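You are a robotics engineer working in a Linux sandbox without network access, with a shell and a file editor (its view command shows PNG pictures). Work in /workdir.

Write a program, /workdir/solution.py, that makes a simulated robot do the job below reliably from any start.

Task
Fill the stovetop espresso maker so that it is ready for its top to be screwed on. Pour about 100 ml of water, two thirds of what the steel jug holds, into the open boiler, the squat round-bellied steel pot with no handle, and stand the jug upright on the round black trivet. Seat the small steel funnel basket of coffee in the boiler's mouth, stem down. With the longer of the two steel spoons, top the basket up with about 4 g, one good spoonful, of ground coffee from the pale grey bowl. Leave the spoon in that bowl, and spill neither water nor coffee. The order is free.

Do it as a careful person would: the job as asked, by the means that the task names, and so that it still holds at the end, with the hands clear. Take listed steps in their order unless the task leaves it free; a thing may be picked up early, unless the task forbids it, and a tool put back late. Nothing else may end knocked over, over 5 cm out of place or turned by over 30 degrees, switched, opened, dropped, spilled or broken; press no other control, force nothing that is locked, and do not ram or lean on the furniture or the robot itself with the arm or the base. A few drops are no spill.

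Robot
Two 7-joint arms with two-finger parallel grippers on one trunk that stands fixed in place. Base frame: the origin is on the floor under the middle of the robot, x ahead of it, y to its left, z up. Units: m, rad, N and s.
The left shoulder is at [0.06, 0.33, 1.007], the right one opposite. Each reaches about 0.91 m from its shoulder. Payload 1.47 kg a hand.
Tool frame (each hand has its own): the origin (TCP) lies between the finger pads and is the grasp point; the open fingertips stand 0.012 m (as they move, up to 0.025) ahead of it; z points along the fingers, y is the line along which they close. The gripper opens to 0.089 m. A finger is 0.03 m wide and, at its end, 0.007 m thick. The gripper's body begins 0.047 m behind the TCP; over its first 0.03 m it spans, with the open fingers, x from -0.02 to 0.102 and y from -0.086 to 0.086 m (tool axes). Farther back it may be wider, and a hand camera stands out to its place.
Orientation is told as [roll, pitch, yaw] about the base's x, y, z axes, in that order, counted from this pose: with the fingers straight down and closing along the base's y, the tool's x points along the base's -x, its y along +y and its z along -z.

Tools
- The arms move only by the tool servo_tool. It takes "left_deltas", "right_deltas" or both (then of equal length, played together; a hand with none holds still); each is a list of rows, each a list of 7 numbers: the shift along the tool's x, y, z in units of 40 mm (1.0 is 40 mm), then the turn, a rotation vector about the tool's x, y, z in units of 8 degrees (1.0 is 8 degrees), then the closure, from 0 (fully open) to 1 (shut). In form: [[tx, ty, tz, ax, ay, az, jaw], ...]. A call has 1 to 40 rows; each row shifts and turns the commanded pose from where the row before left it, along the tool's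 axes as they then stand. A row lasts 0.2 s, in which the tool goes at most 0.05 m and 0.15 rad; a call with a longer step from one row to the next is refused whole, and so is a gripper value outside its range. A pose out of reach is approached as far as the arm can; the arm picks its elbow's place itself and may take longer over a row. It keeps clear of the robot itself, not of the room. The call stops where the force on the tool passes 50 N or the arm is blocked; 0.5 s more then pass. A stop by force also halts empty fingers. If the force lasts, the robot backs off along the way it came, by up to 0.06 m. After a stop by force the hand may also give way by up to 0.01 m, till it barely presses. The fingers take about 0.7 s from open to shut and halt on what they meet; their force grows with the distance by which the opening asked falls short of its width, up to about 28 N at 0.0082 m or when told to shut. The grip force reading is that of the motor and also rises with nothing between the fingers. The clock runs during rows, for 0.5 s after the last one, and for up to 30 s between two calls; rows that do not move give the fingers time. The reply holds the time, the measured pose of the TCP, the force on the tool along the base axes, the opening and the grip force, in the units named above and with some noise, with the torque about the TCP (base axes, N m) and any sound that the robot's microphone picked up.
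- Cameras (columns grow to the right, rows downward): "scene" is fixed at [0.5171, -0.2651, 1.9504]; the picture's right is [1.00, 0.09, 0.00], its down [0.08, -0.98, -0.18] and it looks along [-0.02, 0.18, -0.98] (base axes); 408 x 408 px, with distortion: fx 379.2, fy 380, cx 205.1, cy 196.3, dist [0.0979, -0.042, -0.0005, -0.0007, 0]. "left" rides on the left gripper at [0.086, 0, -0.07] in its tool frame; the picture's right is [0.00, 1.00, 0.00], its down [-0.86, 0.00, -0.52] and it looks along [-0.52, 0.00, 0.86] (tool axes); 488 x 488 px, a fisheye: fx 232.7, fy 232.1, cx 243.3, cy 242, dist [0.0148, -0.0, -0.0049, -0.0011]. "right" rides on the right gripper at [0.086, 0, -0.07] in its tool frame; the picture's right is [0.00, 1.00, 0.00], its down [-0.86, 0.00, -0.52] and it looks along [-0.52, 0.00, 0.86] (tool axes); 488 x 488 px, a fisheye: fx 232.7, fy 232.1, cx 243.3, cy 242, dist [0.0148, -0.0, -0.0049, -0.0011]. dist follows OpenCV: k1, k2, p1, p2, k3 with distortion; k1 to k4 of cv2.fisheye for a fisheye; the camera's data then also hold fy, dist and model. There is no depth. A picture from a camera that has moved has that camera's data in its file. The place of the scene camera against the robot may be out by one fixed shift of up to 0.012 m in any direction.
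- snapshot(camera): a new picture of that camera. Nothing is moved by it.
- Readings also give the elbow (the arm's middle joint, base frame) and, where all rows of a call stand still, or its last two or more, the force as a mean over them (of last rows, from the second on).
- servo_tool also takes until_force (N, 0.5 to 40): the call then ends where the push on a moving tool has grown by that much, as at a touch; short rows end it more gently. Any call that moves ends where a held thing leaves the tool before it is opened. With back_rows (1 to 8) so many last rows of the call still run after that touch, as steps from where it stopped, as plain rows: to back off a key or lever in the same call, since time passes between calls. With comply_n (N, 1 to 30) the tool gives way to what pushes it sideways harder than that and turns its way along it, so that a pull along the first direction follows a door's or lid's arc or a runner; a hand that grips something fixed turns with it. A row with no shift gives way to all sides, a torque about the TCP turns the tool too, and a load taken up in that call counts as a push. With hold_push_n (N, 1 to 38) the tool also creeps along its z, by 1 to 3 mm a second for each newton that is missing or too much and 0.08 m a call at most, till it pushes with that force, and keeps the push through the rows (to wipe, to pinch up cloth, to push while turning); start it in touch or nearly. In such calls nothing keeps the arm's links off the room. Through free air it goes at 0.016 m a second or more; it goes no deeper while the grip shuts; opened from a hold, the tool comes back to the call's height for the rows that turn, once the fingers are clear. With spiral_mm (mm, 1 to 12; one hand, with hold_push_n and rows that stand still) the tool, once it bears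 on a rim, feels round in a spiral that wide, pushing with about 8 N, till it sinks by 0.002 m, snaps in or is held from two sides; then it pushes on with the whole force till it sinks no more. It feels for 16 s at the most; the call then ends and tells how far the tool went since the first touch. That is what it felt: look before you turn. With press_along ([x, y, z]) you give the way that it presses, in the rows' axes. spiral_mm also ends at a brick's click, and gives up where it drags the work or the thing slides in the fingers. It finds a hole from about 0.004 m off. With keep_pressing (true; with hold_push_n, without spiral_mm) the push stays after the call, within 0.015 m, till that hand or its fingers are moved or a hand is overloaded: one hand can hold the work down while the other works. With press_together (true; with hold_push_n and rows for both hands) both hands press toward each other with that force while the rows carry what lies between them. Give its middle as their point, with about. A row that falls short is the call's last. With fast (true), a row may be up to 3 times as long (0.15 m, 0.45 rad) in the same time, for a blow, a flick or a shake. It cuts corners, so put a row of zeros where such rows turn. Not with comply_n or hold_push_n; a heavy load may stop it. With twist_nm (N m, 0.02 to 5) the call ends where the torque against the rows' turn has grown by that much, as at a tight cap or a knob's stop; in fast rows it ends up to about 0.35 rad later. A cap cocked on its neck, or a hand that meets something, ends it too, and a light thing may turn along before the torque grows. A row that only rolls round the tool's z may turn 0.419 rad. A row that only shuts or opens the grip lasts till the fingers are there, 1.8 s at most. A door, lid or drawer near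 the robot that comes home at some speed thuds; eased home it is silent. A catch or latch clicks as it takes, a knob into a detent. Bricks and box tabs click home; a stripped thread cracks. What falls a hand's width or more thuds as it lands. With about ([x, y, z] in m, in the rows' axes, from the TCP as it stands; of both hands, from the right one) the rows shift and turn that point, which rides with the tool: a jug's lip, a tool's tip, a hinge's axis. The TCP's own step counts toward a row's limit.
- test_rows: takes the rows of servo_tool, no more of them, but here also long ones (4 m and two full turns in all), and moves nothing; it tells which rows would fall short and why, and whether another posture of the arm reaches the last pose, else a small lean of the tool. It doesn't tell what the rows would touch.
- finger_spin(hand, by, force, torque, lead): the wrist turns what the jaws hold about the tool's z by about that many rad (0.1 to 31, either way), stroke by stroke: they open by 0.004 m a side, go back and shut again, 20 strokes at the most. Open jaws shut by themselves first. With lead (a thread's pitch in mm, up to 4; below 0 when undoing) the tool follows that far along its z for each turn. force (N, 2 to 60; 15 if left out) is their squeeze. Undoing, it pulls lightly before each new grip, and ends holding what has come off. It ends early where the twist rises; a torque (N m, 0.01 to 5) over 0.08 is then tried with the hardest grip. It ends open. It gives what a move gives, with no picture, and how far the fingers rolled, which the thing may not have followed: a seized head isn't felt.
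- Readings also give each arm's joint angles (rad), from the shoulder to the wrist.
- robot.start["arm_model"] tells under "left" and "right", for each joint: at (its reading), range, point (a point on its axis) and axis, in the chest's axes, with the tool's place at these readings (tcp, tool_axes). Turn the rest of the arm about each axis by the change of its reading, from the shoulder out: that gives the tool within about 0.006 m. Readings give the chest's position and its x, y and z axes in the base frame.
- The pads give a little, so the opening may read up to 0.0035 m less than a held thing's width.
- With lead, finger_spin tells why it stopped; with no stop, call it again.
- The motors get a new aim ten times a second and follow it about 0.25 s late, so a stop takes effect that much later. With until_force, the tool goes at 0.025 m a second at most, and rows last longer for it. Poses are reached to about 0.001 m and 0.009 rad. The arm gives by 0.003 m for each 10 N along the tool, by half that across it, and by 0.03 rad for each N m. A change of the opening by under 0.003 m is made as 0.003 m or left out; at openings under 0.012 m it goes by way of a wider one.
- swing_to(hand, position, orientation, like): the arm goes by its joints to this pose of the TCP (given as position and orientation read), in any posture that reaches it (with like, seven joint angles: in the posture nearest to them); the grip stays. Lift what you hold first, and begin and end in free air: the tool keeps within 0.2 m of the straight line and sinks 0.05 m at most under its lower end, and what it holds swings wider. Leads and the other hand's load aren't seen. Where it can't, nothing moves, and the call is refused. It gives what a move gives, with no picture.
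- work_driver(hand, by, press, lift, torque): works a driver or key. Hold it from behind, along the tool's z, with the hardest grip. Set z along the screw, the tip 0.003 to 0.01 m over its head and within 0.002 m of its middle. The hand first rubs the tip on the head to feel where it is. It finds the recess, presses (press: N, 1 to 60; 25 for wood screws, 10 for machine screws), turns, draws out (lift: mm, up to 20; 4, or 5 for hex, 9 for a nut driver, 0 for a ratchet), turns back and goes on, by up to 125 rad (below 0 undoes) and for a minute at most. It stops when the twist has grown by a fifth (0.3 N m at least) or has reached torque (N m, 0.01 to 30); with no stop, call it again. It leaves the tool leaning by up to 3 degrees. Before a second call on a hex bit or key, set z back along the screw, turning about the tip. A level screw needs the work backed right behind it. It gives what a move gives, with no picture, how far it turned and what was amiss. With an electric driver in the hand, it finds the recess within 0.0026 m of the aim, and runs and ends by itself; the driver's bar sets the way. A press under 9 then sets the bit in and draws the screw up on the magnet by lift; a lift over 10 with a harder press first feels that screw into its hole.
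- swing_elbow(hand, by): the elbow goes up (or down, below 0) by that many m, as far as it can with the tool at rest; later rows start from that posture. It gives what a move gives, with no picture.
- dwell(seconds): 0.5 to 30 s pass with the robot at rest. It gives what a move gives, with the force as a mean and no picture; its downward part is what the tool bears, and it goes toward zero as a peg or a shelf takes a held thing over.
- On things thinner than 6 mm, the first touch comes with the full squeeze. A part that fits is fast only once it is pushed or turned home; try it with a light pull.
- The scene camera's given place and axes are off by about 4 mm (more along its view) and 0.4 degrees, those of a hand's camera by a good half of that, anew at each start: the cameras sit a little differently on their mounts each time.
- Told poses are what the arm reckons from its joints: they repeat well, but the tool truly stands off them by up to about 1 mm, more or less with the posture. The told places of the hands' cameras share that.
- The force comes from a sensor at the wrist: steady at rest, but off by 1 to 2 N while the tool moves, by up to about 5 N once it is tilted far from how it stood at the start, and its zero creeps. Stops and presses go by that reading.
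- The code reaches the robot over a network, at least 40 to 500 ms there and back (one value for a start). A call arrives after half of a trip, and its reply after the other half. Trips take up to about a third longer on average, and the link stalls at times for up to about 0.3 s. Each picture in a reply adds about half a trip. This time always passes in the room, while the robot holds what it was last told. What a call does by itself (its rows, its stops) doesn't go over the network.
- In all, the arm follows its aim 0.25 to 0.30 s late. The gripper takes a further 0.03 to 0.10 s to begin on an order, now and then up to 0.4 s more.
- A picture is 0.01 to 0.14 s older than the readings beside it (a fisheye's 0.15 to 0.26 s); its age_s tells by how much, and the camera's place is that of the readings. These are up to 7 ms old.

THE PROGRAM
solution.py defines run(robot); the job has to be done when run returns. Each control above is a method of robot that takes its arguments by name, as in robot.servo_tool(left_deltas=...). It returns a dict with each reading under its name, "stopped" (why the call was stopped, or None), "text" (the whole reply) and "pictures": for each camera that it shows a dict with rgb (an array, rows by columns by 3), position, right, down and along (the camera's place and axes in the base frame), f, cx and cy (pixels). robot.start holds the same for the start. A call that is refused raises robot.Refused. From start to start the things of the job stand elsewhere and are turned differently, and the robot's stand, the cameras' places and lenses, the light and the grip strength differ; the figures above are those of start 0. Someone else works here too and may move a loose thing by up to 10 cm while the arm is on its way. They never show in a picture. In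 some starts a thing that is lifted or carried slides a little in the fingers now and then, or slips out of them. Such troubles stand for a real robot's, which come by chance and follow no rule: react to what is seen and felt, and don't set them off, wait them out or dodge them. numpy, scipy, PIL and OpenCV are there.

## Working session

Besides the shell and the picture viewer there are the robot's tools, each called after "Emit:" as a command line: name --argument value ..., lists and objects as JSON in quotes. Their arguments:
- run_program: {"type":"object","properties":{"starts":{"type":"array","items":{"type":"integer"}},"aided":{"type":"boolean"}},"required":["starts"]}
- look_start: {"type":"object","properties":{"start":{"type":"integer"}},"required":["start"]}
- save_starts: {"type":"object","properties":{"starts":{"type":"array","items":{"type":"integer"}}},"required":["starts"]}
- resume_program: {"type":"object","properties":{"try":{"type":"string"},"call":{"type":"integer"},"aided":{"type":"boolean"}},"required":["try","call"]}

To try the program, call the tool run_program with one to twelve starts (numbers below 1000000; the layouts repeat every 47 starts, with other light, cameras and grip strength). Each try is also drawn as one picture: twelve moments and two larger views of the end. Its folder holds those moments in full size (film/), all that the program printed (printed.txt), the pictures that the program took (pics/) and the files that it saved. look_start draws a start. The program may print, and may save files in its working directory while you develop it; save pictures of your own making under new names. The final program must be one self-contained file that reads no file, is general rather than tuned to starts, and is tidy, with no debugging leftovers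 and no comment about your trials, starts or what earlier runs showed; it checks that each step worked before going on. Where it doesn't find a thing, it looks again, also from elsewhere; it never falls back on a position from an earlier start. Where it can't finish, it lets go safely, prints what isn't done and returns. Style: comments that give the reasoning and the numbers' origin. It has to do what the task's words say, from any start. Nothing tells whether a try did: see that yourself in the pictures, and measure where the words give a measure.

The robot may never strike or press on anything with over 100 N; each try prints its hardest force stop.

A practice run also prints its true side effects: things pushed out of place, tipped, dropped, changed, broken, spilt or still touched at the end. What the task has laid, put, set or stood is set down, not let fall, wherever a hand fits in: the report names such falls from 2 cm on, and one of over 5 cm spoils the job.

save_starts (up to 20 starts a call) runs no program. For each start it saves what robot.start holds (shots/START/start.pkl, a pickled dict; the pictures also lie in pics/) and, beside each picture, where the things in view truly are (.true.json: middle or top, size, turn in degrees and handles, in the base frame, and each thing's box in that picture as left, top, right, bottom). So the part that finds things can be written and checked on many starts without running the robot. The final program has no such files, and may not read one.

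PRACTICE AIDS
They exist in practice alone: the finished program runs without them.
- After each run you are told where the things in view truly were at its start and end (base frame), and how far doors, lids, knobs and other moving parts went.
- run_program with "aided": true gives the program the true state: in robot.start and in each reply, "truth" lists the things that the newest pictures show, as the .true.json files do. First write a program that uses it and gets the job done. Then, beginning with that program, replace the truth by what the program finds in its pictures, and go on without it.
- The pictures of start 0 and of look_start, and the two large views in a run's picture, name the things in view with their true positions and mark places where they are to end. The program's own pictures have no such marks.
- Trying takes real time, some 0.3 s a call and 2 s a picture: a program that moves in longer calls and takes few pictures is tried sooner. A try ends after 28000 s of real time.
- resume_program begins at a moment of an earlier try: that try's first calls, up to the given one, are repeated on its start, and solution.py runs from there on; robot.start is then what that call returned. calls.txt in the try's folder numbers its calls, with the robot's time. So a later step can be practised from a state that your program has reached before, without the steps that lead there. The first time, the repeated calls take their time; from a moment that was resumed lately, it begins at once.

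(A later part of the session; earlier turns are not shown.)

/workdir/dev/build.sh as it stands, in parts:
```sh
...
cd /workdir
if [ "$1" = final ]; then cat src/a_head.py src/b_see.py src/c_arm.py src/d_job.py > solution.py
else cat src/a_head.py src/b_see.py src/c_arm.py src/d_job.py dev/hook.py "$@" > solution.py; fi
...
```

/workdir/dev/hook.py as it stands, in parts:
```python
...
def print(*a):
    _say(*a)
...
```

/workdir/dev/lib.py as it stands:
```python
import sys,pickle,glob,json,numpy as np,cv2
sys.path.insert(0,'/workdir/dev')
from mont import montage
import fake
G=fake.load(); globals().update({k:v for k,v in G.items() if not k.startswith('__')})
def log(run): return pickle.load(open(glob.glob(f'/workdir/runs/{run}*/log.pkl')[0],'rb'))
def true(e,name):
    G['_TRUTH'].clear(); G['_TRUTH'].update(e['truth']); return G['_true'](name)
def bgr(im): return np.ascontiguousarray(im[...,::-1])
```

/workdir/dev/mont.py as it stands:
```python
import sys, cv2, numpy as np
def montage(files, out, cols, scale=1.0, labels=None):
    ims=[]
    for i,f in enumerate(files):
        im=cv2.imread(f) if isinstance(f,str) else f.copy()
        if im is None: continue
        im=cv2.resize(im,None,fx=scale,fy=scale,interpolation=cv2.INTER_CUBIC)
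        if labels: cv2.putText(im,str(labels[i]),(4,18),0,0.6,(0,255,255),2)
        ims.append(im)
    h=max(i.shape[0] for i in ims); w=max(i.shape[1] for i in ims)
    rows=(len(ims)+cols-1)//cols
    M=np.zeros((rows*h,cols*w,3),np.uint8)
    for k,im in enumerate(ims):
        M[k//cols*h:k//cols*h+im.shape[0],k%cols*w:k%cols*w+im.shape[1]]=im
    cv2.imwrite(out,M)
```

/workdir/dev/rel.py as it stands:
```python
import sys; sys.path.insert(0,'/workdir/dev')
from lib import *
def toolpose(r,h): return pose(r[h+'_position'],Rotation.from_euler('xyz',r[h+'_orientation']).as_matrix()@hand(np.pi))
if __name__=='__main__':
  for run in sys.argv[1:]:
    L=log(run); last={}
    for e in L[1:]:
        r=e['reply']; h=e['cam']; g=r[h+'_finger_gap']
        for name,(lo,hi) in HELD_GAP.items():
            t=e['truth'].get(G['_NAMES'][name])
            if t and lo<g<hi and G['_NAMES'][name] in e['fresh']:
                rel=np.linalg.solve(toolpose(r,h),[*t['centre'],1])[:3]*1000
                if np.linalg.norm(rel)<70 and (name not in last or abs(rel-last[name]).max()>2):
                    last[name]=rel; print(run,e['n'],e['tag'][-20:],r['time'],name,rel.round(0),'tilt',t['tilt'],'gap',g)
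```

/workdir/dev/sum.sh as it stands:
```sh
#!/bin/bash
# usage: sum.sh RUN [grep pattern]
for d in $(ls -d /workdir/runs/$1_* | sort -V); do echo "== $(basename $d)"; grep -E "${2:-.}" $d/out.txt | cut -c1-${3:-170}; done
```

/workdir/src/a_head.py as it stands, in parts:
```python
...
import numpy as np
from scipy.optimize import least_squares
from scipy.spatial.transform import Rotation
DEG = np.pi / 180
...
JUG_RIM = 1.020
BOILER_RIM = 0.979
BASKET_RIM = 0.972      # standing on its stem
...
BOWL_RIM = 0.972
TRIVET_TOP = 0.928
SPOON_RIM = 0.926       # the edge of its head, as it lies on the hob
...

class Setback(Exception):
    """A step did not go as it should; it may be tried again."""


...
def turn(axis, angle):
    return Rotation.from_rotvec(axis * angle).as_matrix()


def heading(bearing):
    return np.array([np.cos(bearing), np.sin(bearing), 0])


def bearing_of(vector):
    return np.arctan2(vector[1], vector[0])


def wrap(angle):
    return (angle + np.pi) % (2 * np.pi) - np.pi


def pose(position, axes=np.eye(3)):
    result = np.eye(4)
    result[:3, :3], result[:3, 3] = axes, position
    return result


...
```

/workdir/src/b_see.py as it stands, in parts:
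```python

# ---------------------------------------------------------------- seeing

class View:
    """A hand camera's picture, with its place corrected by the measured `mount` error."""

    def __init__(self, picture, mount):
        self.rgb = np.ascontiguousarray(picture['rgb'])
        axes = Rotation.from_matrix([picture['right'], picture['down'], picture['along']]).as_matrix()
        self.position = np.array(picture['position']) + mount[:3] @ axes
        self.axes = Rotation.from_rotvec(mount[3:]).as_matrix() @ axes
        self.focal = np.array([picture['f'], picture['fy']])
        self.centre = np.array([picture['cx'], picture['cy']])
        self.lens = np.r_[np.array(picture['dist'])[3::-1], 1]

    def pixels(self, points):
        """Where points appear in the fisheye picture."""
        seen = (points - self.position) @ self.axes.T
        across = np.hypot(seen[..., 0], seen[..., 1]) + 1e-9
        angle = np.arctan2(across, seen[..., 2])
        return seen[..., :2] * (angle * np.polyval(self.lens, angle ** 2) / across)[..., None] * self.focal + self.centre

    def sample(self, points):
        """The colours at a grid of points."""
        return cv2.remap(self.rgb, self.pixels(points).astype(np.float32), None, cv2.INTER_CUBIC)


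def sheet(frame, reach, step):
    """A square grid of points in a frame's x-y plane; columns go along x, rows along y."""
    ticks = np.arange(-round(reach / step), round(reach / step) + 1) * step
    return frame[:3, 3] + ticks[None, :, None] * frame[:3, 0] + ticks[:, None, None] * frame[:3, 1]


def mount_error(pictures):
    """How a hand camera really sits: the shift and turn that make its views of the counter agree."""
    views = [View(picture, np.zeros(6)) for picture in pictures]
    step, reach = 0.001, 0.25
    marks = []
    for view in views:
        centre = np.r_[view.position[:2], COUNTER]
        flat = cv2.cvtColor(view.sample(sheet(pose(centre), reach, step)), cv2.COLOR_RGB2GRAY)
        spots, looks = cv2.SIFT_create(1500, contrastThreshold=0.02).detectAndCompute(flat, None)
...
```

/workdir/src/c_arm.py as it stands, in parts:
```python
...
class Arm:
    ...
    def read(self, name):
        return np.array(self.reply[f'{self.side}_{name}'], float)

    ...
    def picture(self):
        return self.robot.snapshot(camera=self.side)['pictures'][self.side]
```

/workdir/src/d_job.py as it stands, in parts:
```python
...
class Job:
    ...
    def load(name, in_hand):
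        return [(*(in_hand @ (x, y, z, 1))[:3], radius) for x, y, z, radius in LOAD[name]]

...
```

```bash
cd /workdir && dev/sum.sh 035 'still|jig|long|tilt' 200 | sed 's/  */ /g'; grep -A8 '^long' runs/035_start3/out.txt | cut -c1-700 | sed -n 2,8p; python dev/rel.py 035_start3 035_start4 035_start8 035_start15 035_start17 035_start49
```

```text
== 035_start3
still 28.8 Fz [-2.92 -2.93 -2.93 -2.9 -2.91 -2.93] sd [0.007 0.012 0.012 0.069 0.058 0.075 0.005 0.009 0.011] M [0.0833 0.0767 0.1033]
jig6 37.0 Fz [-3.03 -3. -2.93 -2.86 -2.97 -2.92 -2.87 -2.85] sd [0.054 0.054 0.063 0.07 0.127 0.1 0.007 0.018 0.018] M [0.0825 0.0763 0.1238]
jig1 56.8 Fz [-2.9 -2.87 -2.83 -2.87 -2.86 -2.84 -2.88 -2.85] sd [0.042 0.049 0.021 0.1 0.093 0.066 0.005 0.006 0.012] M [0.0837 0.0912 0.1288]
long 75.2 Fz [-2.88 -2.87 -2.87 -2.85] sd [0.029 0.033 0.011 0.083 0.05 0. 0.005 0.004 0.01 ] M [0.075 0.0825 0.15 ]
tilt 99
jig6 104.7 Fz [-1.24 -1.27 -1.39 -1.21 -1.29 -1.32 -1.32 -1.3 ] sd [0.076 0.062 0.051 0.12 0.087 0.066 0.004 0.01 0.015] M [0.0625 0.1062 0.1375]
== 035_start4
still 26.2 Fz [-3. -2.96 -3. -2.99 -2.97 -2.96] sd [0.011 0.005 0.017 0.047 0.037 0.05 0.007 0.005 0.005] M [-0.0633 -0.095 -0.165 ]
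jig6 35.2 Fz [-3.15 -2.96 -2.96 -3.06 -3.05 -3.02 -3. -3.13] sd [0.078 0.052 0.067 0.117 0.087 0.097 0.01 0.007 0.013] M [-0.0525 -0.08 -0.1837]
jig1 57.0 Fz [-3.11 -3.12 -3.03 -2.95 -3.18 -3.19 -3.12 -3.12] sd [0.063 0.099 0.073 0.083 0.105 0.07 0.011 0.006 0.014] M [-0.0462 -0.0713 -0.1812]
long 77.5 Fz [-3.14 -3.14 -3.14 -3.13] sd [0.013 0.008 0.004 0.043 0.071 0.122 0.015 0.008 0.004] M [-0.0475 -0.0775 -0.1625]
tilt 100
jig6 108.3 Fz [-1.64 -1.6 -1.4 -1.53 -1.56 -1.6 -1.57 -1.55] sd [0.039 0.073 0.067 0.066 0.132 0.07 0.011 0.007 0.015] M [-0.0712 -0.0537 -0.1788]
== 035_start8
still 57.2 Fz [2.48 2.46 2.48 2.53 2.53 2.53] sd [0.007 0.008 0.029 0.047 0.09 0.069 0.008 0.005 0.01 ] M [-0.77 -0.3467 0.225 ]
jig6 65.1 Fz [2.78 2.56 2.52 2.64 2.71 2.43 2.69 2.33] sd [0.122 0.1 0.142 0.12 0.105 0.136 0.016 0.011 0.015] M [-0.785 -0.3462 0.2312]
jig1 84.8 Fz [2.33 2.36 2.37 2.35 2.4 2.27 2.28 2.27] sd [0.049 0.035 0.047 0.078 0.07 0.07 0.007 0.007 0.012] M [-0.7537 -0.3338 0.2225]
long 102.9 Fz [2.3 2.32 2.33 2.26] sd [0.023 0.029 0.027 0.043 0. 0.043 0.008 0.004 0.004] M [-0.7475 -0.3275 0.2325]
tilt 101
jig6 132.2 Fz [3.65 3.72 3.98 3.99 3.93 3.99 4.27 3.92] sd [0.181 0.173 0.176 0.239 0.18 0.192 0.029 0.016 0.029] M [-0.795 -0.2925 0.255 ]
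== 035_start15
still 58.6 Fz [-3.04 -3.04 -3.09 -3.08 -3.05 -3.07] sd [0.01 0.012 0.02 0.138 0.075 0.082 0.011 0.011 0.021] M [-0.045 -0.1067 -0.0883]
jig6 67.0 Fz [-3.14 -3. -3.2 -3.27 -2.97 -3.14 -3.18 -3.32] sd [0.109 0.124 0.113 0.18 0.169 0.097 0.011 0.009 0.031] M [-0.0375 -0.0863 -0.085 ]
jig1 87.6 Fz [-3.28 -3.25 -3.17 -3.2 -3.02 -3.15 -3.31 -3.24] sd [0.079 0.079 0.085 0.198 0.122 0.212 0.022 0.025 0.017] M [-0.0238 -0.0762 -0.095 ]
long 106.7 Fz [-3.22 -3.21 -3.19 -3.18] sd [0.018 0.004 0.016 0.083 0.112 0.158 0.015 0.015 0.012] M [-0.0225 -0.0825 -0.11 ]
tilt 100
jig6 136.6 Fz [-1.79 -1.58 -1.72 -1.67 -1.65 -1.86 -1.7 -1.55] sd [0.11 0.104 0.096 0.1 0.156 0.132 0.019 0.016 0.024] M [-0.0475 -0.0725 -0.0875]
== 035_start17
still 26.2 Fz [-4.16 -4.16 -4.17 -4.19 -4.16 -4.16] sd [0.013 0.023 0.011 0.094 0.047 0.17 0.022 0.019 0.016] M [ 0.1 0.0383 -0.125 ]
jig6 35.0 Fz [-4.16 -4.41 -4.22 -4.45 -4.45 -4.48 -4.34 -4.42] sd [0.176 0.204 0.11 0.218 0.229 0.087 0.016 0.012 0.042] M [ 0.1275 0.0575 -0.1488]
jig1 56.5 Fz [-4.46 -4.44 -4.57 -4.37 -4.43 -4.55 -4.59 -4.56] sd [0.136 0.058 0.076 0.212 0.15 0.083 0.01 0.007 0.036] M [ 0.1462 0.0775 -0.1525]
long 76.3 Fz [-4.59 -4.61 -4.59 -4.57] sd [0.01 0.011 0.014 0.087 0.083 0.109 0.011 0.014 0.011] M [ 0.175 0.11 -0.1475]
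tilt 99
jig6 106.6 Fz [-3.07 -2.96 -2.88 -3.34 -2.96 -3.16 -3.2 -3.08] sd [0.163 0.119 0.14 0.158 0.179 0.158 0.018 0.014 0.023] M [ 0.1288 0.0975 -0.1625]
== 035_start49
still 27.4 Fz [-3.54 -3.5 -3.54 -3.46 -3.45 -3.4 ] sd [0.016 0.023 0.05 0.075 0.1 0.121 0.011 0.01 0.014] M [ 0.0433 -0.055 -0.02 ]
jig6 36.7 Fz [-3.57 -3.7 -3.72 -3.66 -3.64 -3.33 -3.37 -3.41] sd [0.081 0.092 0.147 0.132 0.122 0.127 0.013 0.011 0.021] M [ 0.0487 -0.0438 -0.0025]
jig1 59.1 Fz [-3.55 -3.59 -3.65 -3.75 -3.72 -3.68 -3.77 -3.74] sd [0.103 0.05 0.074 0.117 0.122 0.218 0.027 0.022 0.015] M [ 0.0613 -0.0362 0.0113]
long 79.9 Fz [-3.72 -3.76 -3.72 -3.73] sd [0.014 0.018 0.016 0.1 0.043 0.083 0.01 0.009 0.011] M [ 0.06 -0.035 -0.0325]
tilt 99
jig6 110.6 Fz [-2. -1.99 -2.18 -2.23 -2.13 -1.99 -1.95 -2.01] sd [0.099 0.07 0.098 0.169 0.158 0.1 0.013 0.014 0.022] M [ 0.0338 -0.0262 0.0162]
time: 89.0
left_position: [0.3006, 0.4793, 1.2203]
left_orientation: [-0.003, 0.002, 1.045]
left_contact_force: [-0.1, 0.3, 0.6]
left_mean force: [-0.14, 0.26, 0.54]
left_moment: [-0.06, -0.02, 0.0]
left_finger_gap: 0.0889
035_start3 12 g/lift_jug/inspect 20.6 jug [-5. 21.  1.] tilt 1 gap 0.0827
035_start4 12 g/lift_jug/inspect 17.3 jug [ -4. -21.   2.] tilt 0 gap 0.0832
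035_start8 32 g/lift_jug/inspect 48.6 jug [  2. -20.   1.] tilt 1 gap 0.0835
035_start8 35 le_as_main/_run_code 55.9 jug [-22. -21.   0.] tilt 51 gap 0.0828
035_start15 32 g/lift_jug/inspect 49.3 jug [ -4. -20.   0.] tilt 1 gap 0.0832
035_start17 12 g/lift_jug/inspect 16.5 jug [ -5. -20.   2.] tilt 1 gap 0.0828
035_start49 12 g/lift_jug/inspect 18.4 jug [ -5. -20.   2.] tilt 1 gap 0.0833
```

```bash
cd /workdir && cat > tmp/a.py <<'E'
import sys; sys.path.insert(0,'dev')
from lib import *
L=log('028_start7'); ims=[bgr(e['pic']['rgb']) for e in L[1:] if 'survey' in e['tag'] or 'tour' in e['tag']]
print(len(ims),[e['tag'] for e in L[1:8]])
montage(ims,'tmp/m.png',3,0.9)
E
python tmp/a.py
```

```text
6 ['g/survey/tour', 'g/survey/tour', 'g/survey/tour', 'g/survey/tour', 'g/survey/tour', 'g/survey/tour', 'turn_jug/approach/look']
```

View /workdir/tmp/m.png

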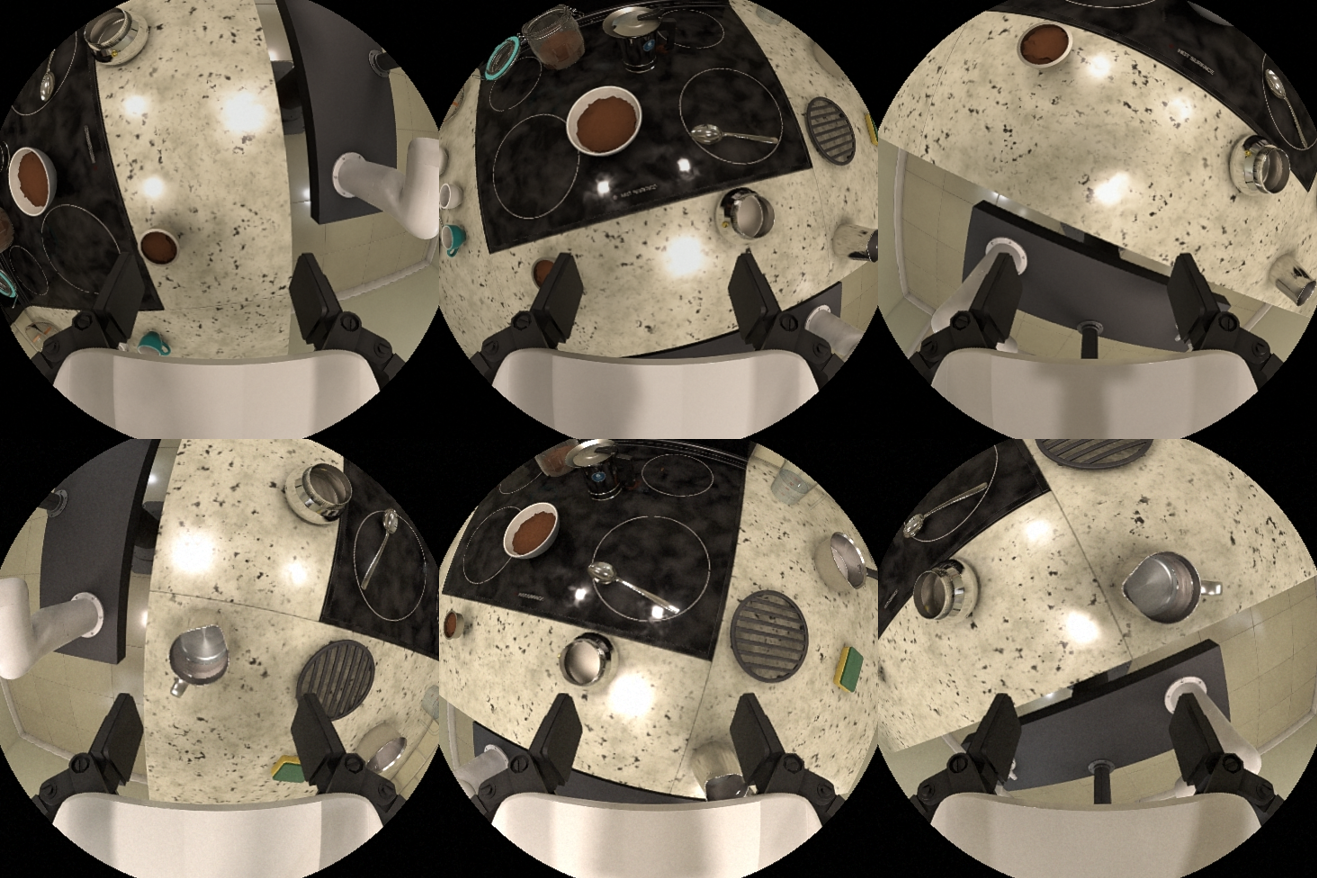

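```bash
cd /workdir && cat > dev/data.py <<'E'
import sys,os; sys.path.insert(0,'/workdir/dev')
from lib import *
from rel import toolpose
def mounts(run):
    f=f'/workdir/tmp/mount_{run}.pkl'
    if os.path.exists(f): return pickle.load(open(f,'rb'))
    L=log(run); M={}
    for h in('left','right'):
        P=[L[0]['start']['pictures'][h]]+[e['pic'] for e in L[1:9] if e['cam']==h and ('tour' in e['tag'] or 'survey' in e['tag'])]
        M[h]=mount_error(P) if len(P)>2 else np.zeros(6)
    pickle.dump(M,open(f,'wb')); return M
def entries(run):
    L=log(run); M=mounts(run)
    for e in L[1:]:
        e['view']=View(e['pic'],M[e['cam']]); e['run']=run; e['tool']=toolpose(e['reply'],e['cam']); e['gap']=e['reply'][e['cam']+'_finger_gap']
        yield e
E
cat > tmp/a.py <<'E'
import sys; sys.path.insert(0,'dev')
from data import *
import os
for d in sorted(glob.glob('runs/0*/log.pkl')):
    run=d.split('/')[1]; L=log(run)
    if len(L)>12: print(run,len(L),os.path.getsize(d)//1000000,end=' | ')
print()
for run in ('028_start0','028_start2','028_start4','028_start7'): print(run,{h:(m*1000).round(1) for h,m in mounts(run).items()})
rows=[]
for name,reach,tag,dz in(('jug',.09,'turn_jug',0),('boiler',.06,'seat_basket',0),('basket',.06,'seat_basket',0),('spoon',.06,'lift_spoon',0),('trivet',.11,'tour',0),('bowl',.08,'tour',0)):
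    ims=[]
    for run in ('028_start0','028_start2','028_start4','028_start7'):
        for e in entries(run):
            if G['_NAMES'][name] not in e['fresh']: continue
            T=true(e,name); v=e['view']; d=v.position-T[:3,3]; ang=np.degrees(np.arccos(d[2]/np.linalg.norm(d)))
            if e['gap']<0.08 and name!='spoon' and name!='boiler': continue
            if name=='spoon' and e['truth']['spoon']['centre'][2]>0.922: continue
            if ang<35: ims.append((np.linalg.norm(d),v.sample(sheet(T,reach,reach/110))))
    ims.sort(key=lambda x:x[0]); print(name,len(ims),[round(d,2) for d,_ in ims[:8]])
    rows.append(np.hstack([i for _,i in ims[:4]]+[np.mean([i for _,i in ims[:12]],0).astype(np.uint8)]))
cv2.imwrite('tmp/m.png',bgr(np.vstack(rows)))
E
python tmp/a.py
```

```text
Traceback (most recent call last):
  File "/workdir/tmp/a.py", line 6, in <module>
    if len(L)>12: print(run,len(L),os.path.getsize(d)//1000000,end=' | ')
                  ~~~~~^^^^^^^^^^^^^^^^^^^^^^^^^^^^^^^^^^^^^^^^^^^^^^^^^^
TypeError: print() got an unexpected keyword argument 'end'
```

View /workdir/tmp/m.png

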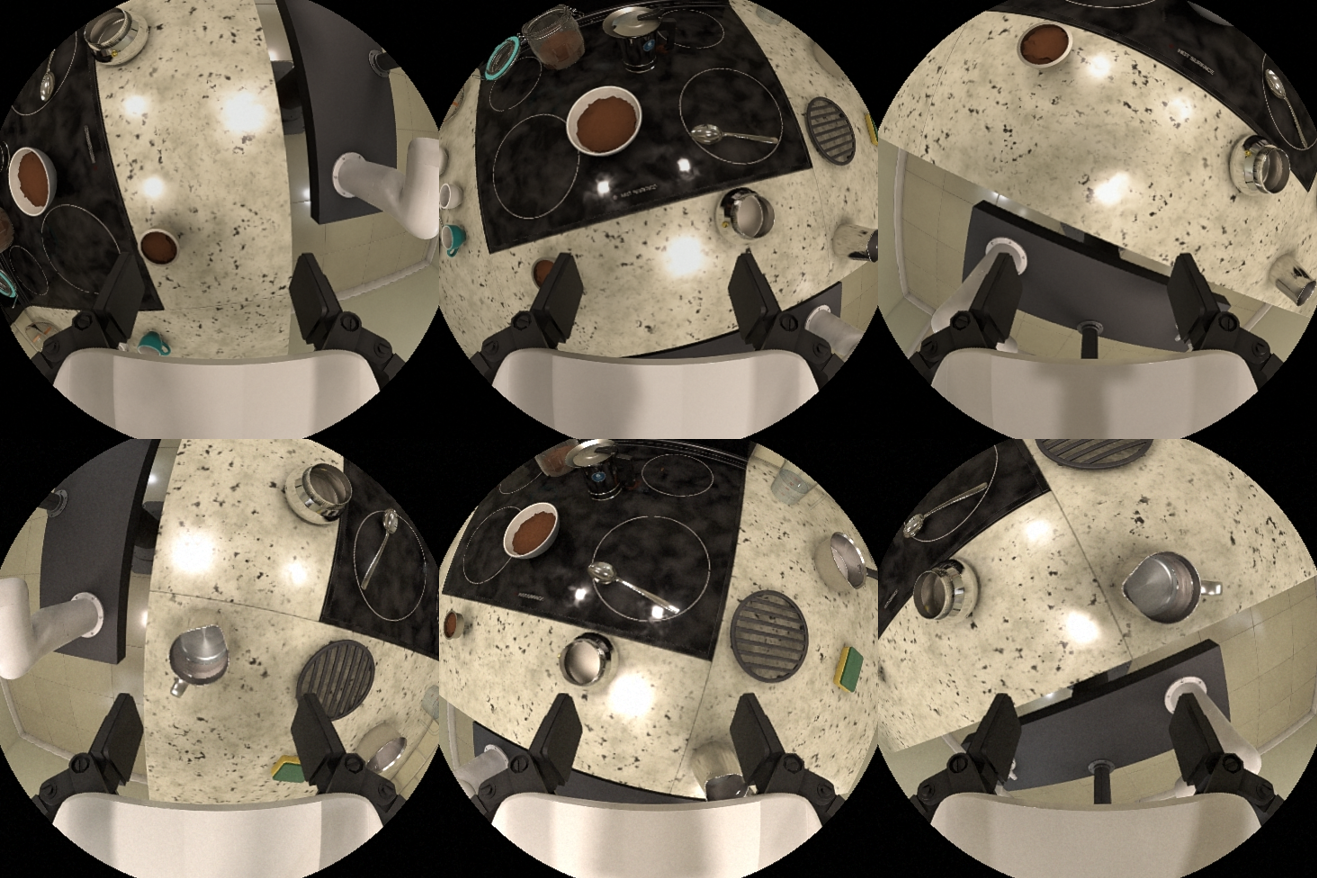

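```bash
cd /workdir && sed -i "s/if not k.startswith('__')})/if not k.startswith('__') and k!='print'})/" dev/lib.py && python tmp/a.py
```

```text
006_start15 24 17 | 007_start16 24 17 | 008_start16 14 10 | 009_start16 34 24 | 010_start16 26 18 | 011_start16 20 14 | 012_start16 30 21 | 028_start0 24 18 | 028_start2 52 38 | 028_start4 42 31 | 028_start7 26 19 | 032_start0 13 9 | 
028_start0 {'left': array([ 1.2, -0.5, -4.5,  5.1, -0.8,  0.2]), 'right': array([ 0.7,  3. , -2.3, -1.6, -0.9,  1.3])}
028_start2 {'left': array([ 0.7, -1.1,  2.6, -1.4,  4.9, -5.1]), 'right': array([ 0.1, -0.6, -1.1,  4.4,  0.3, -4.7])}
028_start4 {'left': array([ 1.5,  3. , -1.2,  0.6,  1.9,  0.5]), 'right': array([ 1.5, -2.4,  0.1,  3.5, -0.1,  4. ])}
028_start7 {'left': array([ 2.3, -0.6,  0.5,  2.1, -1.5,  1.8]), 'right': array([ 1. , -0.7,  3.6,  1.9, -5.1,  1.3])}
jug 24 [np.float64(0.08), np.float64(0.08), np.float64(0.17), np.float64(0.17), np.float64(0.2), np.float64(0.2), np.float64(0.2), np.float64(0.22)]
boiler 58 [np.float64(0.1), np.float64(0.1), np.float64(0.1), np.float64(0.1), np.float64(0.1), np.float64(0.1), np.float64(0.1), np.float64(0.1)]
basket 19 [np.float64(0.16), np.float64(0.16), np.float64(0.16), np.float64(0.18), np.float64(0.2), np.float64(0.2), np.float64(0.2), np.float64(0.21)]
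spoon 14 [np.float64(0.15), np.float64(0.16), np.float64(0.18), np.float64(0.23), np.float64(0.24), np.float64(0.25), np.float64(0.31), np.float64(0.32)]
trivet 16 [np.float64(0.23), np.float64(0.24), np.float64(0.24), np.float64(0.24), np.float64(0.28), np.float64(0.32), np.float64(0.32), np.float64(0.33)]
bowl 4 [np.float64(0.34), np.float64(0.36), np.float64(0.38), np.float64(0.38)]
```

View /workdir/tmp/m.png

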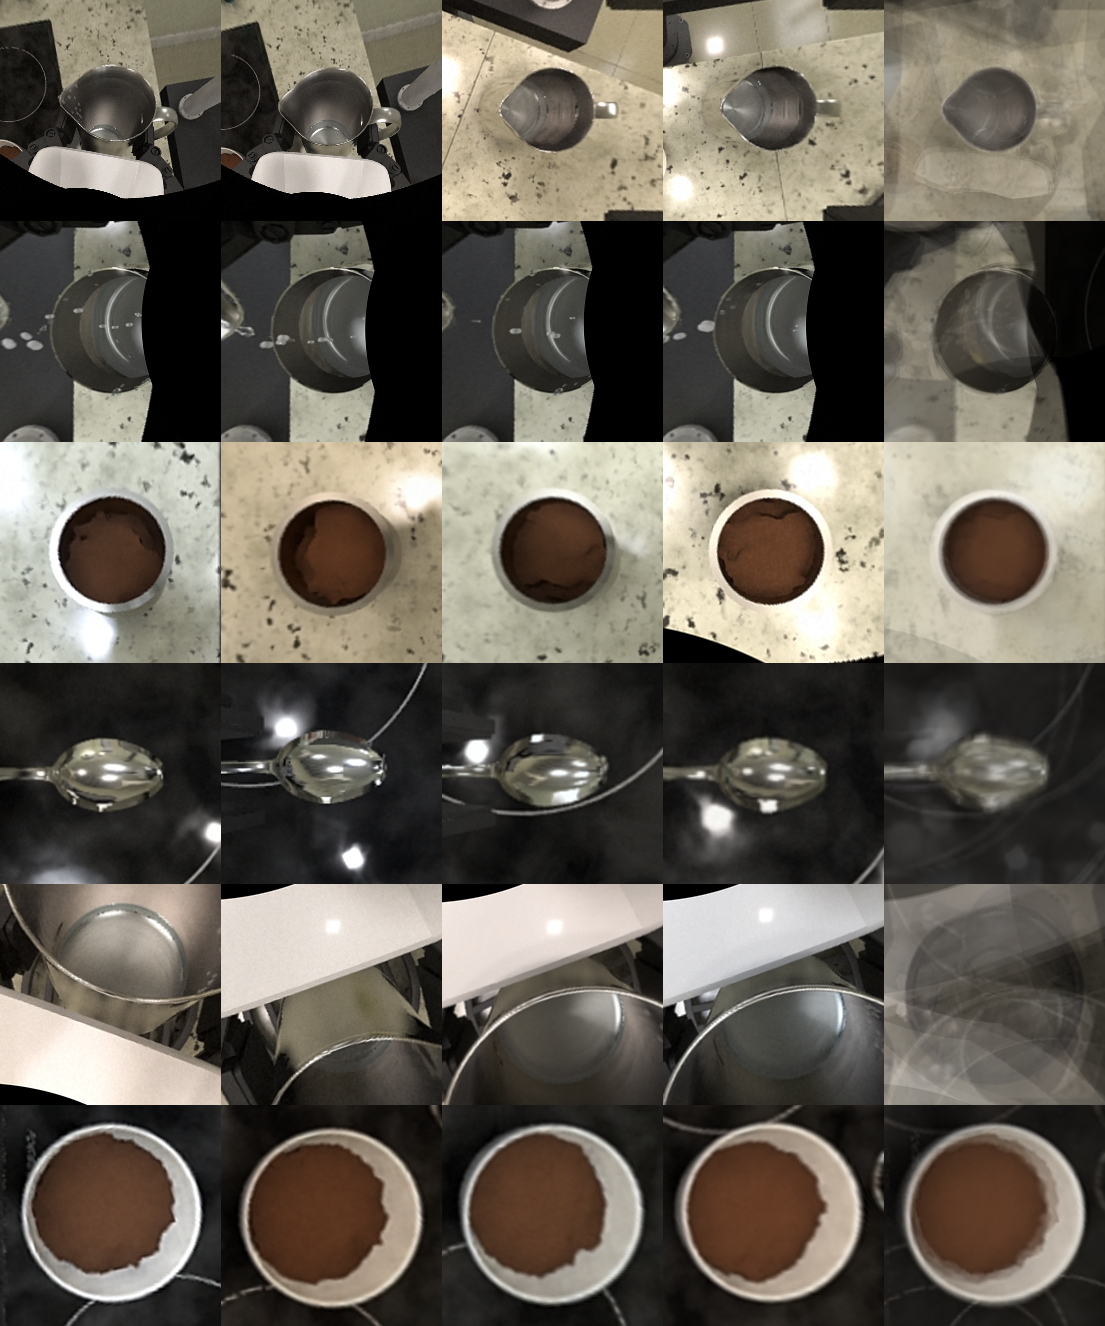

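```bash
cd /workdir && cat > tmp/a.py <<'E'
import sys; sys.path.insert(0,'dev')
from data import *
R=('028_start0','028_start2','028_start4','028_start7')
E=[e for r in R for e in entries(r)]
def energy(im):
    g=cv2.GaussianBlur(im.astype(np.float32),(0,0),1.0); gx=cv2.Sobel(g,-1,1,0); gy=cv2.Sobel(g,-1,0,1); e=(gx**2+gy**2).sum(2)
    return e/(cv2.GaussianBlur(e,(0,0),10)+e+50)
def views(name,maxang,maxd):
    for e in E:
        if G['_NAMES'][name] not in e['fresh'] or (e['gap']<0.088 and not (name=='spoon' and e['gap']>0.02)): continue
        T=true(e,name); v=e['view']; d=v.position-T[:3,3]; ang=np.degrees(np.arccos(d[2]/np.linalg.norm(d)))
        if name=='spoon' and e['truth']['spoon']['centre'][2]>0.922: continue
        p=v.pixels(T[:3,3])
        if ang<maxang and np.linalg.norm(d)<maxd and np.hypot(*(p-244))<190 and p[1]<340: yield T,v
tiles=[]
for name,reach in(('jug',.055),('boiler',.055),('basket',.055),('trivet',.11),('bowl',.08)):
    V=list(views(name,60,0.3 if reach<0.06 else 0.45)); S=[v.sample(sheet(T,reach,reach/200)) for T,v in V]
    En=np.mean([energy(s) for s in S],0); M=np.mean(S,0)
    pol=cv2.warpPolar(En,(200,360),(200,200),200,cv2.INTER_LINEAR)
    prof=pol.mean(0) if name!='jug' else np.r_[pol[:100],pol[260:]].mean(0)
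    pk=[i for i in range(3,197) if prof[i]==prof[i-3:i+4].max() and prof[i]>0.6*prof.max()]
    print(name,len(V),[(round(i*reach*5,1),round(float(prof[i]),2)) for i in pk if i>80])
    if name=='jug':
        sm=cv2.GaussianBlur((pol+pol[::-1])/2,(0,0),2.5); print([(a,round((100+sm[180+a,100:].argmax())*reach*5,1)) for a in (0,3,6,10,15,20,25,30,35,40,45,50,60,70,90,120,170)])
    if name in('jug','boiler','trivet'): tiles.append(cv2.cvtColor((En/En.max()*255).astype(np.uint8),cv2.COLOR_GRAY2RGB))
V=list(views('spoon',40,0.26)); print(len(V))
def zs(s): return np.interp(s+0.065,[-0.095,-0.07,-0.03,0,0.025,0.04,0.1],[0.9135,0.9145,0.921,0.9265,0.930,0.927,0.926])-0.926
s=np.arange(-0.1703,0.0503,0.000184); y=np.arange(-0.03,0.03,0.000184)
P=np.stack(np.broadcast_arrays(s[None],y[:,None],zs(s)[None]),-1)
S=[v.sample(P@T[:3,:3].T+T[:3,3]) for T,v in V]
M=np.mean(S,0).astype(np.uint8)
for x in np.arange(-0.16,0.05,0.02): cv2.line(M,(int((x+.1703)/.000184),0),(int((x+.1703)/.000184),12),(255,255,0),1)
top=np.hstack(tiles); cv2.imwrite('tmp/m.png',bgr(np.vstack([top[:,:1199],M[:,:1199],S[2][:,:1199]])))
E
python tmp/a.py
```

```text
jug 31 [(23.7, 0.33), (34.6, 0.54)]
[(0, np.float64(42.1)), (3, np.float64(41.8)), (6, np.float64(41.5)), (10, np.float64(40.4)), (15, np.float64(38.5)), (20, np.float64(36.8)), (25, np.float64(35.5)), (30, np.float64(34.6)), (35, np.float64(34.1)), (40, np.float64(33.8)), (45, np.float64(33.8)), (50, np.float64(33.8)), (60, np.float64(33.8)), (70, np.float64(34.1)), (90, np.float64(34.4)), (120, np.float64(34.4)), (170, np.float64(34.9))]
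boiler 1 [(33.5, 0.67)]
basket 14 [(29.1, 0.51), (45.1, 0.31), (53.6, 0.32)]
trivet 13 [(45.7, 0.34), (57.2, 0.34), (66.5, 0.34), (74.2, 0.31), (79.8, 0.31), (90.2, 0.49)]
bowl 7 [(64.0, 0.44)]
6
```

View /workdir/tmp/m.png

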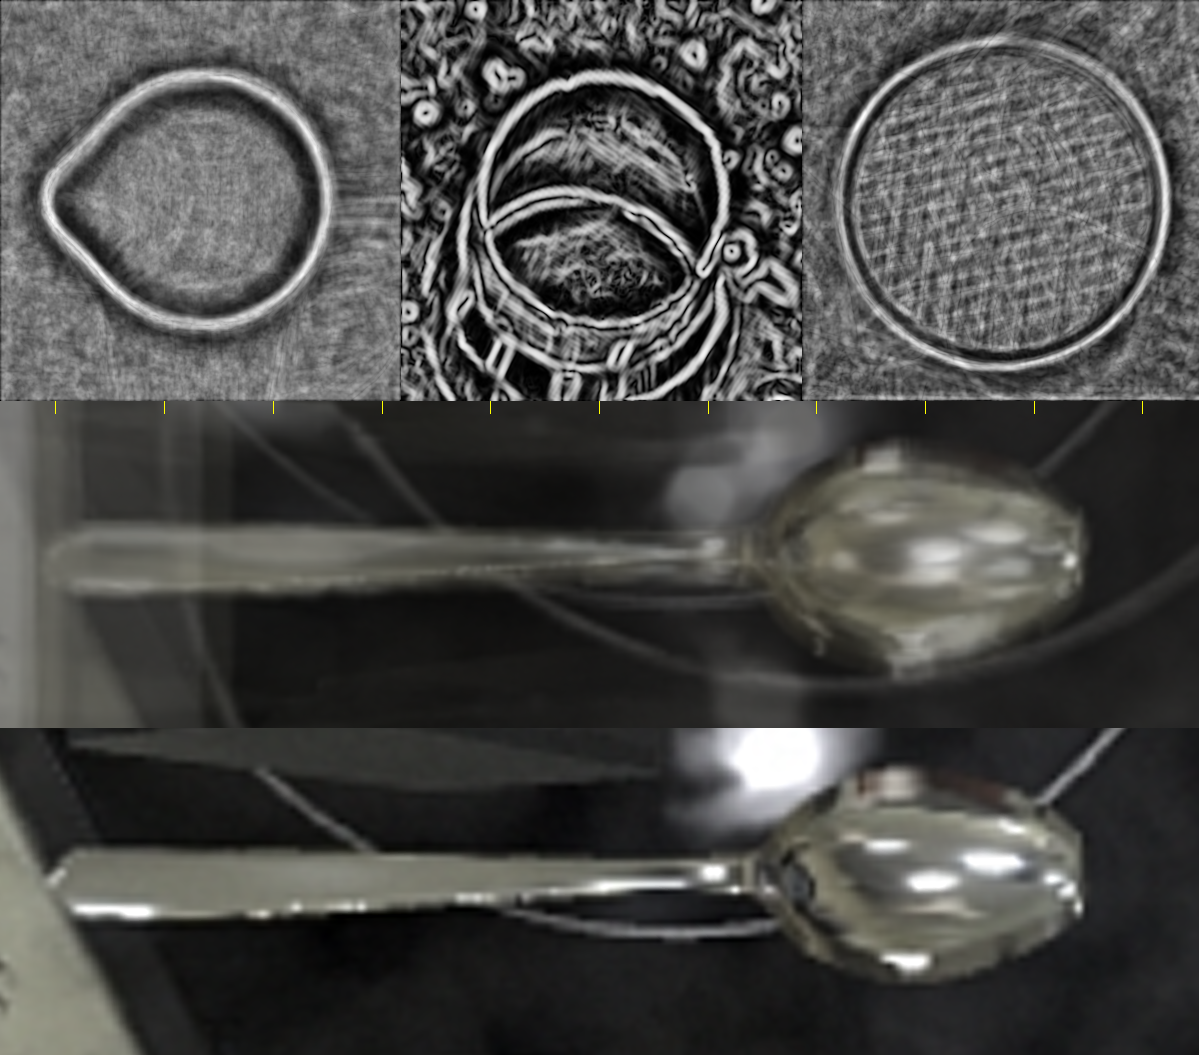

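```bash
cd /workdir && python - <<'E'
s=open('src/b_see.py').read()
mount=s[s.index('def mount_error'):]
new='''

# ---------------------------------------------------------------- seeing

def ring(radius):
    return radius * np.array([heading(angle) for angle in np.linspace(0, 2 * np.pi, 49)])


def mirrored(line):
    return [line, line * (1, -1, 1)]


def dense(line, count):
    """A line through these points (x, y, z in mm), evenly divided."""
    line = np.array(line) / 1000
    length = np.r_[0, np.cumsum(np.linalg.norm(np.diff(line, axis=0), axis=1))]
    return np.stack([np.interp(np.linspace(0, length[-1], count), length, axis) for axis in line.T], 1)


def teardrop():
    """The jug's rim: a circle drawn out into the spout, opposite the handle."""
    angles = np.linspace(-180, 180, 61)
    radii = 0.0343 + 0.0083 * np.exp(-(angles / 19) ** 2)
    return -radii[:, None] * np.array([heading(angle * DEG) for angle in angles])


# Edges that show from any side, in each thing's own frame: first those in the plane of its rim, then the rest.
OUTLINE = {
    'jug': ([teardrop()], mirrored(dense([(38, 7.5, -18), (50, 7.5, -16), (65, 7.5, -19), (76, 7.5, -29), (81, 7.5, -42)], 9))),
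    'boiler': ([ring(0.0333)], []),
    'basket': ([ring(0.0291)], []),
    'bowl': ([ring(0.064)], []),
    'trivet': ([ring(0.090)], []),
    'spoon': (mirrored(dense([(29, 0, 0), (29, 6, 0), (25, 10, 0), (18, 14.5, 0), (8, 18.5, 0), (-2, 19.7, 0), (-10, 18.5, 0),
                              (-20, 14, 0), (-25, 10, 0), (-31, 3.5, 0)], 21)),
              mirrored(dense([(-34, 3, 3), (-42, 3, 4), (-65, 3.6, 0.5), (-95, 5, -5), (-135, 6.2, -11.5), (-157, 6, -12.5)], 19))),
}


def edge_field(rgb, blur):
    """For each pixel, how clearly an edge runs through it and which way: cosine and sine of twice its angle.

    Polished steel may be lighter or darker than what lies behind it, so the sense of an edge is
    left out, and its strength is taken against its surroundings.
    """
    image = cv2.GaussianBlur(rgb.astype(np.float32), (0, 0), 0.6 * blur)
    across, down = cv2.Scharr(image, -1, 1, 0) / 32, cv2.Scharr(image, -1, 0, 1) / 32
    parts = np.stack([down ** 2 - across ** 2, -2 * across * down, across ** 2 + down ** 2], -1).mean(2)
    parts = cv2.GaussianBlur(parts, (0, 0), 0.8 * blur)
    # A slope of one grey level per blur is grain.
    floor = cv2.GaussianBlur(parts[..., 2], (0, 0), 3 * blur) + blur ** -2
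    return parts[..., :2] / (parts[..., 2] + floor)[..., None]


class View:
    """A camera's picture, with its place corrected by the measured `mount` error."""

    def __init__(self, picture, mount=np.zeros(6)):
        self.rgb = np.ascontiguousarray(picture['rgb'])
        axes = Rotation.from_matrix([picture['right'], picture['down'], picture['along']]).as_matrix()
        self.position = np.array(picture['position']) + mount[:3] @ axes
        self.axes = Rotation.from_rotvec(mount[3:]).as_matrix() @ axes
        self.focal = np.array([picture['f'], picture['fy']])
        self.centre = np.array([picture['cx'], picture['cy']])
        self.fisheye = len(picture['dist']) == 4
        self.lens = np.r_[np.array(picture['dist'])[3::-1] if self.fisheye else picture['dist'][1::-1], 1]
        self.fields = {}

    def pixels(self, points):
        """Where points appear in the picture."""
        seen = (points - self.position) @ self.axes.T
        across = np.hypot(seen[..., 0], seen[..., 1]) + 1e-9
        out = np.arctan2(across, seen[..., 2]) if self.fisheye else across / seen[..., 2]
        return seen[..., :2] * (out * np.polyval(self.lens, out ** 2) / across)[..., None] * self.focal + self.centre

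    def shows(self, pixels):
        """Whether pixels lie in the picture and, for a hand's camera, in its round image and above the palm."""
        inside = (np.minimum(pixels, len(self.rgb) - 1 - pixels) > 2).all(-1)
        if self.fisheye:
            off = (pixels - self.centre) / self.focal
            inside &= (np.hypot(off[..., 0], off[..., 1]) < 1.12) & (off[..., 1] < 0.6)
        return inside

    def sample(self, points):
        """The colours at a grid of points."""
        return cv2.remap(self.rgb, self.pixels(points).astype(np.float32), None, cv2.INTER_CUBIC)

    def fineness(self, point):
        """Pixels to the metre at a point."""
        return self.focal[0] / np.linalg.norm(point - self.position, axis=-1)

    def support(self, frames, lines, blur):
        """For each pose of an outline: how far the edges agree with it, and how much of it is in view."""
        level = max(0, round(2 * np.log2(blur * self.fineness(frames[0, :3, 3]))))
        if level not in self.fields:
            self.fields[level] = edge_field(self.rgb, 2 ** (level / 2))
        drawn = [self.pixels(line @ frames[:, :3, :3].swapaxes(1, 2) + frames[:, None, :3, 3]) for line in lines]
        middles = np.concatenate([line[:, 1:] + line[:, :-1] for line in drawn], 1) / 2
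        steps = np.concatenate([np.diff(line, axis=1) for line in drawn], 1) @ (1, 1j)
        field = map_coordinates(self.fields[level] @ (1, -1j), (middles[..., 1], middles[..., 0]), order=1)
        shown = self.shows(middles)
        return ((field * steps ** 2).real / np.abs(steps) ** 2 * shown).mean(1), shown.mean(1)

    def colours(self, frame, radius):
        """The colours on a circle in a frame's x-y plane, as far as it is in view."""
        points = ring(radius) @ frame[:3, :3].T + frame[:3, 3]
        return self.sample(points[None])[0, self.shows(self.pixels(points))].astype(float)


def sheet(frame, reach, step):
    """A square grid of points in a frame's x-y plane; columns go along x, rows along y."""
    ticks = np.arange(-round(reach / step), round(reach / step) + 1) * step
    return frame[:3, 3] + ticks[None, :, None] * frame[:3, 0] + ticks[:, None, None] * frame[:3, 1]


def is_coffee(colours):
    """Ground coffee is the only thing here with half as much red again as green, in any light."""
    return (colours[..., 0] > 1.3 * colours[..., 1] + 3) & (colours[..., 0] > 1.6 * colours[..., 2])


def agreement(views, name, frames, blur):
    """How well each pose of a thing fits the views: 0 for chance, about 0.5 for a clear outline."""
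    total = weight = 0
    for view in views:
        support, shown = view.support(frames, sum(OUTLINE[name], []), blur)
        worth = view.fineness(frames[0, :3, 3])
        total, weight = total + worth * support, weight + worth * shown
        # An outline that is mostly out of view proves little.
    return total / np.maximum(weight, 0.6 * max(view.fineness(frames[0, :3, 3]) for view in views))


def fit(views, name, guess, spread, pivot=None, count=400):
    """The pose near a guess that fits the views best, and its agreement.

    `spread` tells how far the thing may have shifted along and turned about the axes of `pivot`.
    A cloud of poses is drawn, and drawn again round its best, on ever sharper edges.
    """
    pivot = guess if pivot is None else pivot
    spread, chance = np.array(spread), np.random.default_rng(0)
    best = np.zeros((1, 6))
    for share, blur in ((1, 3), (0.4, 2), (0.2, 1.4), (0.12, 1), (0.08, 1), (0.05, 1), (0.03, 1), (0.015, 1)):
        tries = np.vstack([best, best[chance.integers(len(best), size=count)] + share * chance.normal(size=(count, 6))])
        motions = np.tile(np.eye(4), (len(tries), 1, 1))
        motions[:, :3, 3] = tries[:, :3] * spread[:3]
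        motions[:, :3, :3] = Rotation.from_rotvec(tries[:, 3:] * spread[3:]).as_matrix()
        frames = pivot @ motions @ np.linalg.solve(pivot, guess)
        scores = agreement(views, name, frames, blur / 1000)
        # Where the edges leave a choice, the smaller change is the likelier.
        order = np.argsort(0.003 * (tries ** 2 * (spread > 0)).sum(1) - scores)
        best = tries[order[:12]]
    return frames[order[0]], scores[order[0]]


def candidates(views, name, middle, reach):
    """The places within reach of `middle`, at its height, whose edges look most like a thing's rim."""
    step = 0.0015
    points = sheet(pose(middle), reach + 0.05, step)
    total, weight = 0, 0
    for view in views:
        # Near views from above count most.
        worth = view.shows(view.pixels(points)) * (view.fineness(points) / view.focal[0]) ** 3 * (view.position[2] - middle[2]) ** 2
        total, weight = total + worth * (edge_field(view.sample(points), 1.2) @ (1, 1j)), weight + worth
    field = total / (weight + 1e-6)
    scores = np.zeros(field.shape)
    for bearing in range(0, 360, 10) if name in HEADED else [0]:
        stamp = np.zeros((131, 131), complex)
        for line in OUTLINE[name][0]:
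            line = dense(line * 1000, 200) @ turn(Z, bearing * DEG).T @ (1, 1j, 0) / step
            cells = np.round(line[1:] + 65 + 65j)
            np.add.at(stamp, (cells.imag.astype(int), cells.real.astype(int)), (np.diff(line) / np.abs(np.diff(line))) ** 2)
        scores = np.maximum(scores, sum(cv2.filter2D(part(field), -1, part(stamp), borderType=cv2.BORDER_CONSTANT) for part in (np.real, np.imag)))
    peaks = (scores == cv2.dilate(scores, np.ones((9, 9)))) & (np.abs(points - middle).max(-1) <= reach)
    return points[peaks][np.argsort(-scores[peaks])]


def has_its_colours(views, name, frame):
    """Tells apart rings of like size: the basket from the boiler, the trivet from the rings on the hob."""
    def colours(radius):
        return np.vstack([view.colours(frame, radius) for view in views] + [np.zeros((1, 3))])

    if name == 'trivet':
        return np.percentile(colours(0.105), 70) > 1.5 * np.percentile(colours(0.086), 40) + 20
    return name == 'spoon' or (is_coffee(colours(0.014)).mean() > 0.4) == (name in ('basket', 'bowl'))


def locate(views, name, middle, reach, free=lambda place: True):
    """A thing's pose within reach of `middle`, on a place that is `free`, and its agreement with the views."""
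    found = [(None, 0)]
    for place in [place for place in candidates(views, name, middle, reach) if free(place)][:5]:
        seeing = sorted((view for view in views if view.shows(view.pixels(place))), key=lambda view: -view.fineness(place))[:4]
        if seeing and has_its_colours(seeing, name, pose(place)):
            frames = np.array([pose(place, turn(Z, bearing * DEG)) for bearing in range(0, 360 if name in HEADED else 1, 4)])
            guess = frames[agreement(seeing, name, frames, 0.003).argmax()]
            found.append(fit(seeing, name, guess, (0.002, 0.002, 0, 0, 0, 4 * DEG * (name in HEADED)), count=100))
    return max(found, key=lambda pair: pair[1])


'''+mount
open('src/b_see.py','w').write(new)
s=open('src/a_head.py').read()
s=s.replace('from scipy.optimize','from scipy.ndimage import map_coordinates\nfrom scipy.optimize')
s=s.replace('''

class Setback''','''HEADED = ('jug', 'spoon')   # the others are round


class Setback''')
open('src/a_head.py','w').write(s)
E
cat > dev/p1.py <<'E'
import sys,time; sys.path.insert(0,'/workdir/dev')
from data import *
H={'jug':JUG_RIM,'boiler':BOILER_RIM,'basket':BASKET_RIM,'bowl':BOWL_RIM,'trivet':TRIVET_TOP,'spoon':SPOON_RIM}
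for run in sys.argv[1:]:
    E=[e for e in entries(run)]; S=[e for e in E if 'survey' in e['tag']][:6]; out=[]; t=time.time()
    for name in H:
        T=true(S[-1],name); F,sc=locate([e['view'] for e in S],name,np.array([0.6,0,H[name]]),0.5,lambda p:0.25<p[0]<0.95)
        if F is None: out.append(name+' NONE'); continue
        d=(F[:2,3]-T[:2,3])*1000; out.append(f"{name[:3]} {d[0]:.1f},{d[1]:.1f}"+(f" {wrap(bearing_of(F[:,0])-bearing_of(T[:,0]))/DEG:.1f}d" if name in HEADED else '')+f" ({sc:.2f})")
    print(run,' | '.join(out),f'{time.time()-t:.0f}s')
E
python dev/p1.py 028_start0 028_start2 028_start4 028_start7
```

```text
028_start0 jug -1.1,-0.7 0.7d (0.50) | boi -1.7,-1.5 (0.42) | bas -1.3,-0.4 (0.63) | bow 0.3,-1.0 (0.63) | tri -2.0,2.0 (0.57) | spo -0.8,0.4 1.1d (0.47) 13s
028_start2 jug -0.7,-1.2 -1.3d (0.51) | boi -0.4,-1.3 (0.43) | bas 0.8,-1.4 (0.62) | bow 1.6,-1.5 (0.62) | tri -0.8,0.5 (0.59) | spo -0.0,-0.8 -0.0d (0.49) 13s
028_start4 jug -0.0,-1.4 -2.3d (0.50) | boi 0.1,-0.5 (0.48) | bas 0.3,-1.0 (0.67) | bow 2.4,-0.1 (0.64) | tri -0.6,1.1 (0.56) | spo 0.2,-1.5 -0.0d (0.47) 12s
028_start7 jug -0.0,-0.2 0.5d (0.51) | boi 0.0,0.5 (0.53) | bas 0.4,1.6 (0.57) | bow 2.1,2.2 (0.65) | tri -0.2,3.1 (0.58) | spo -0.2,2.0 0.1d (0.48) 13s
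```

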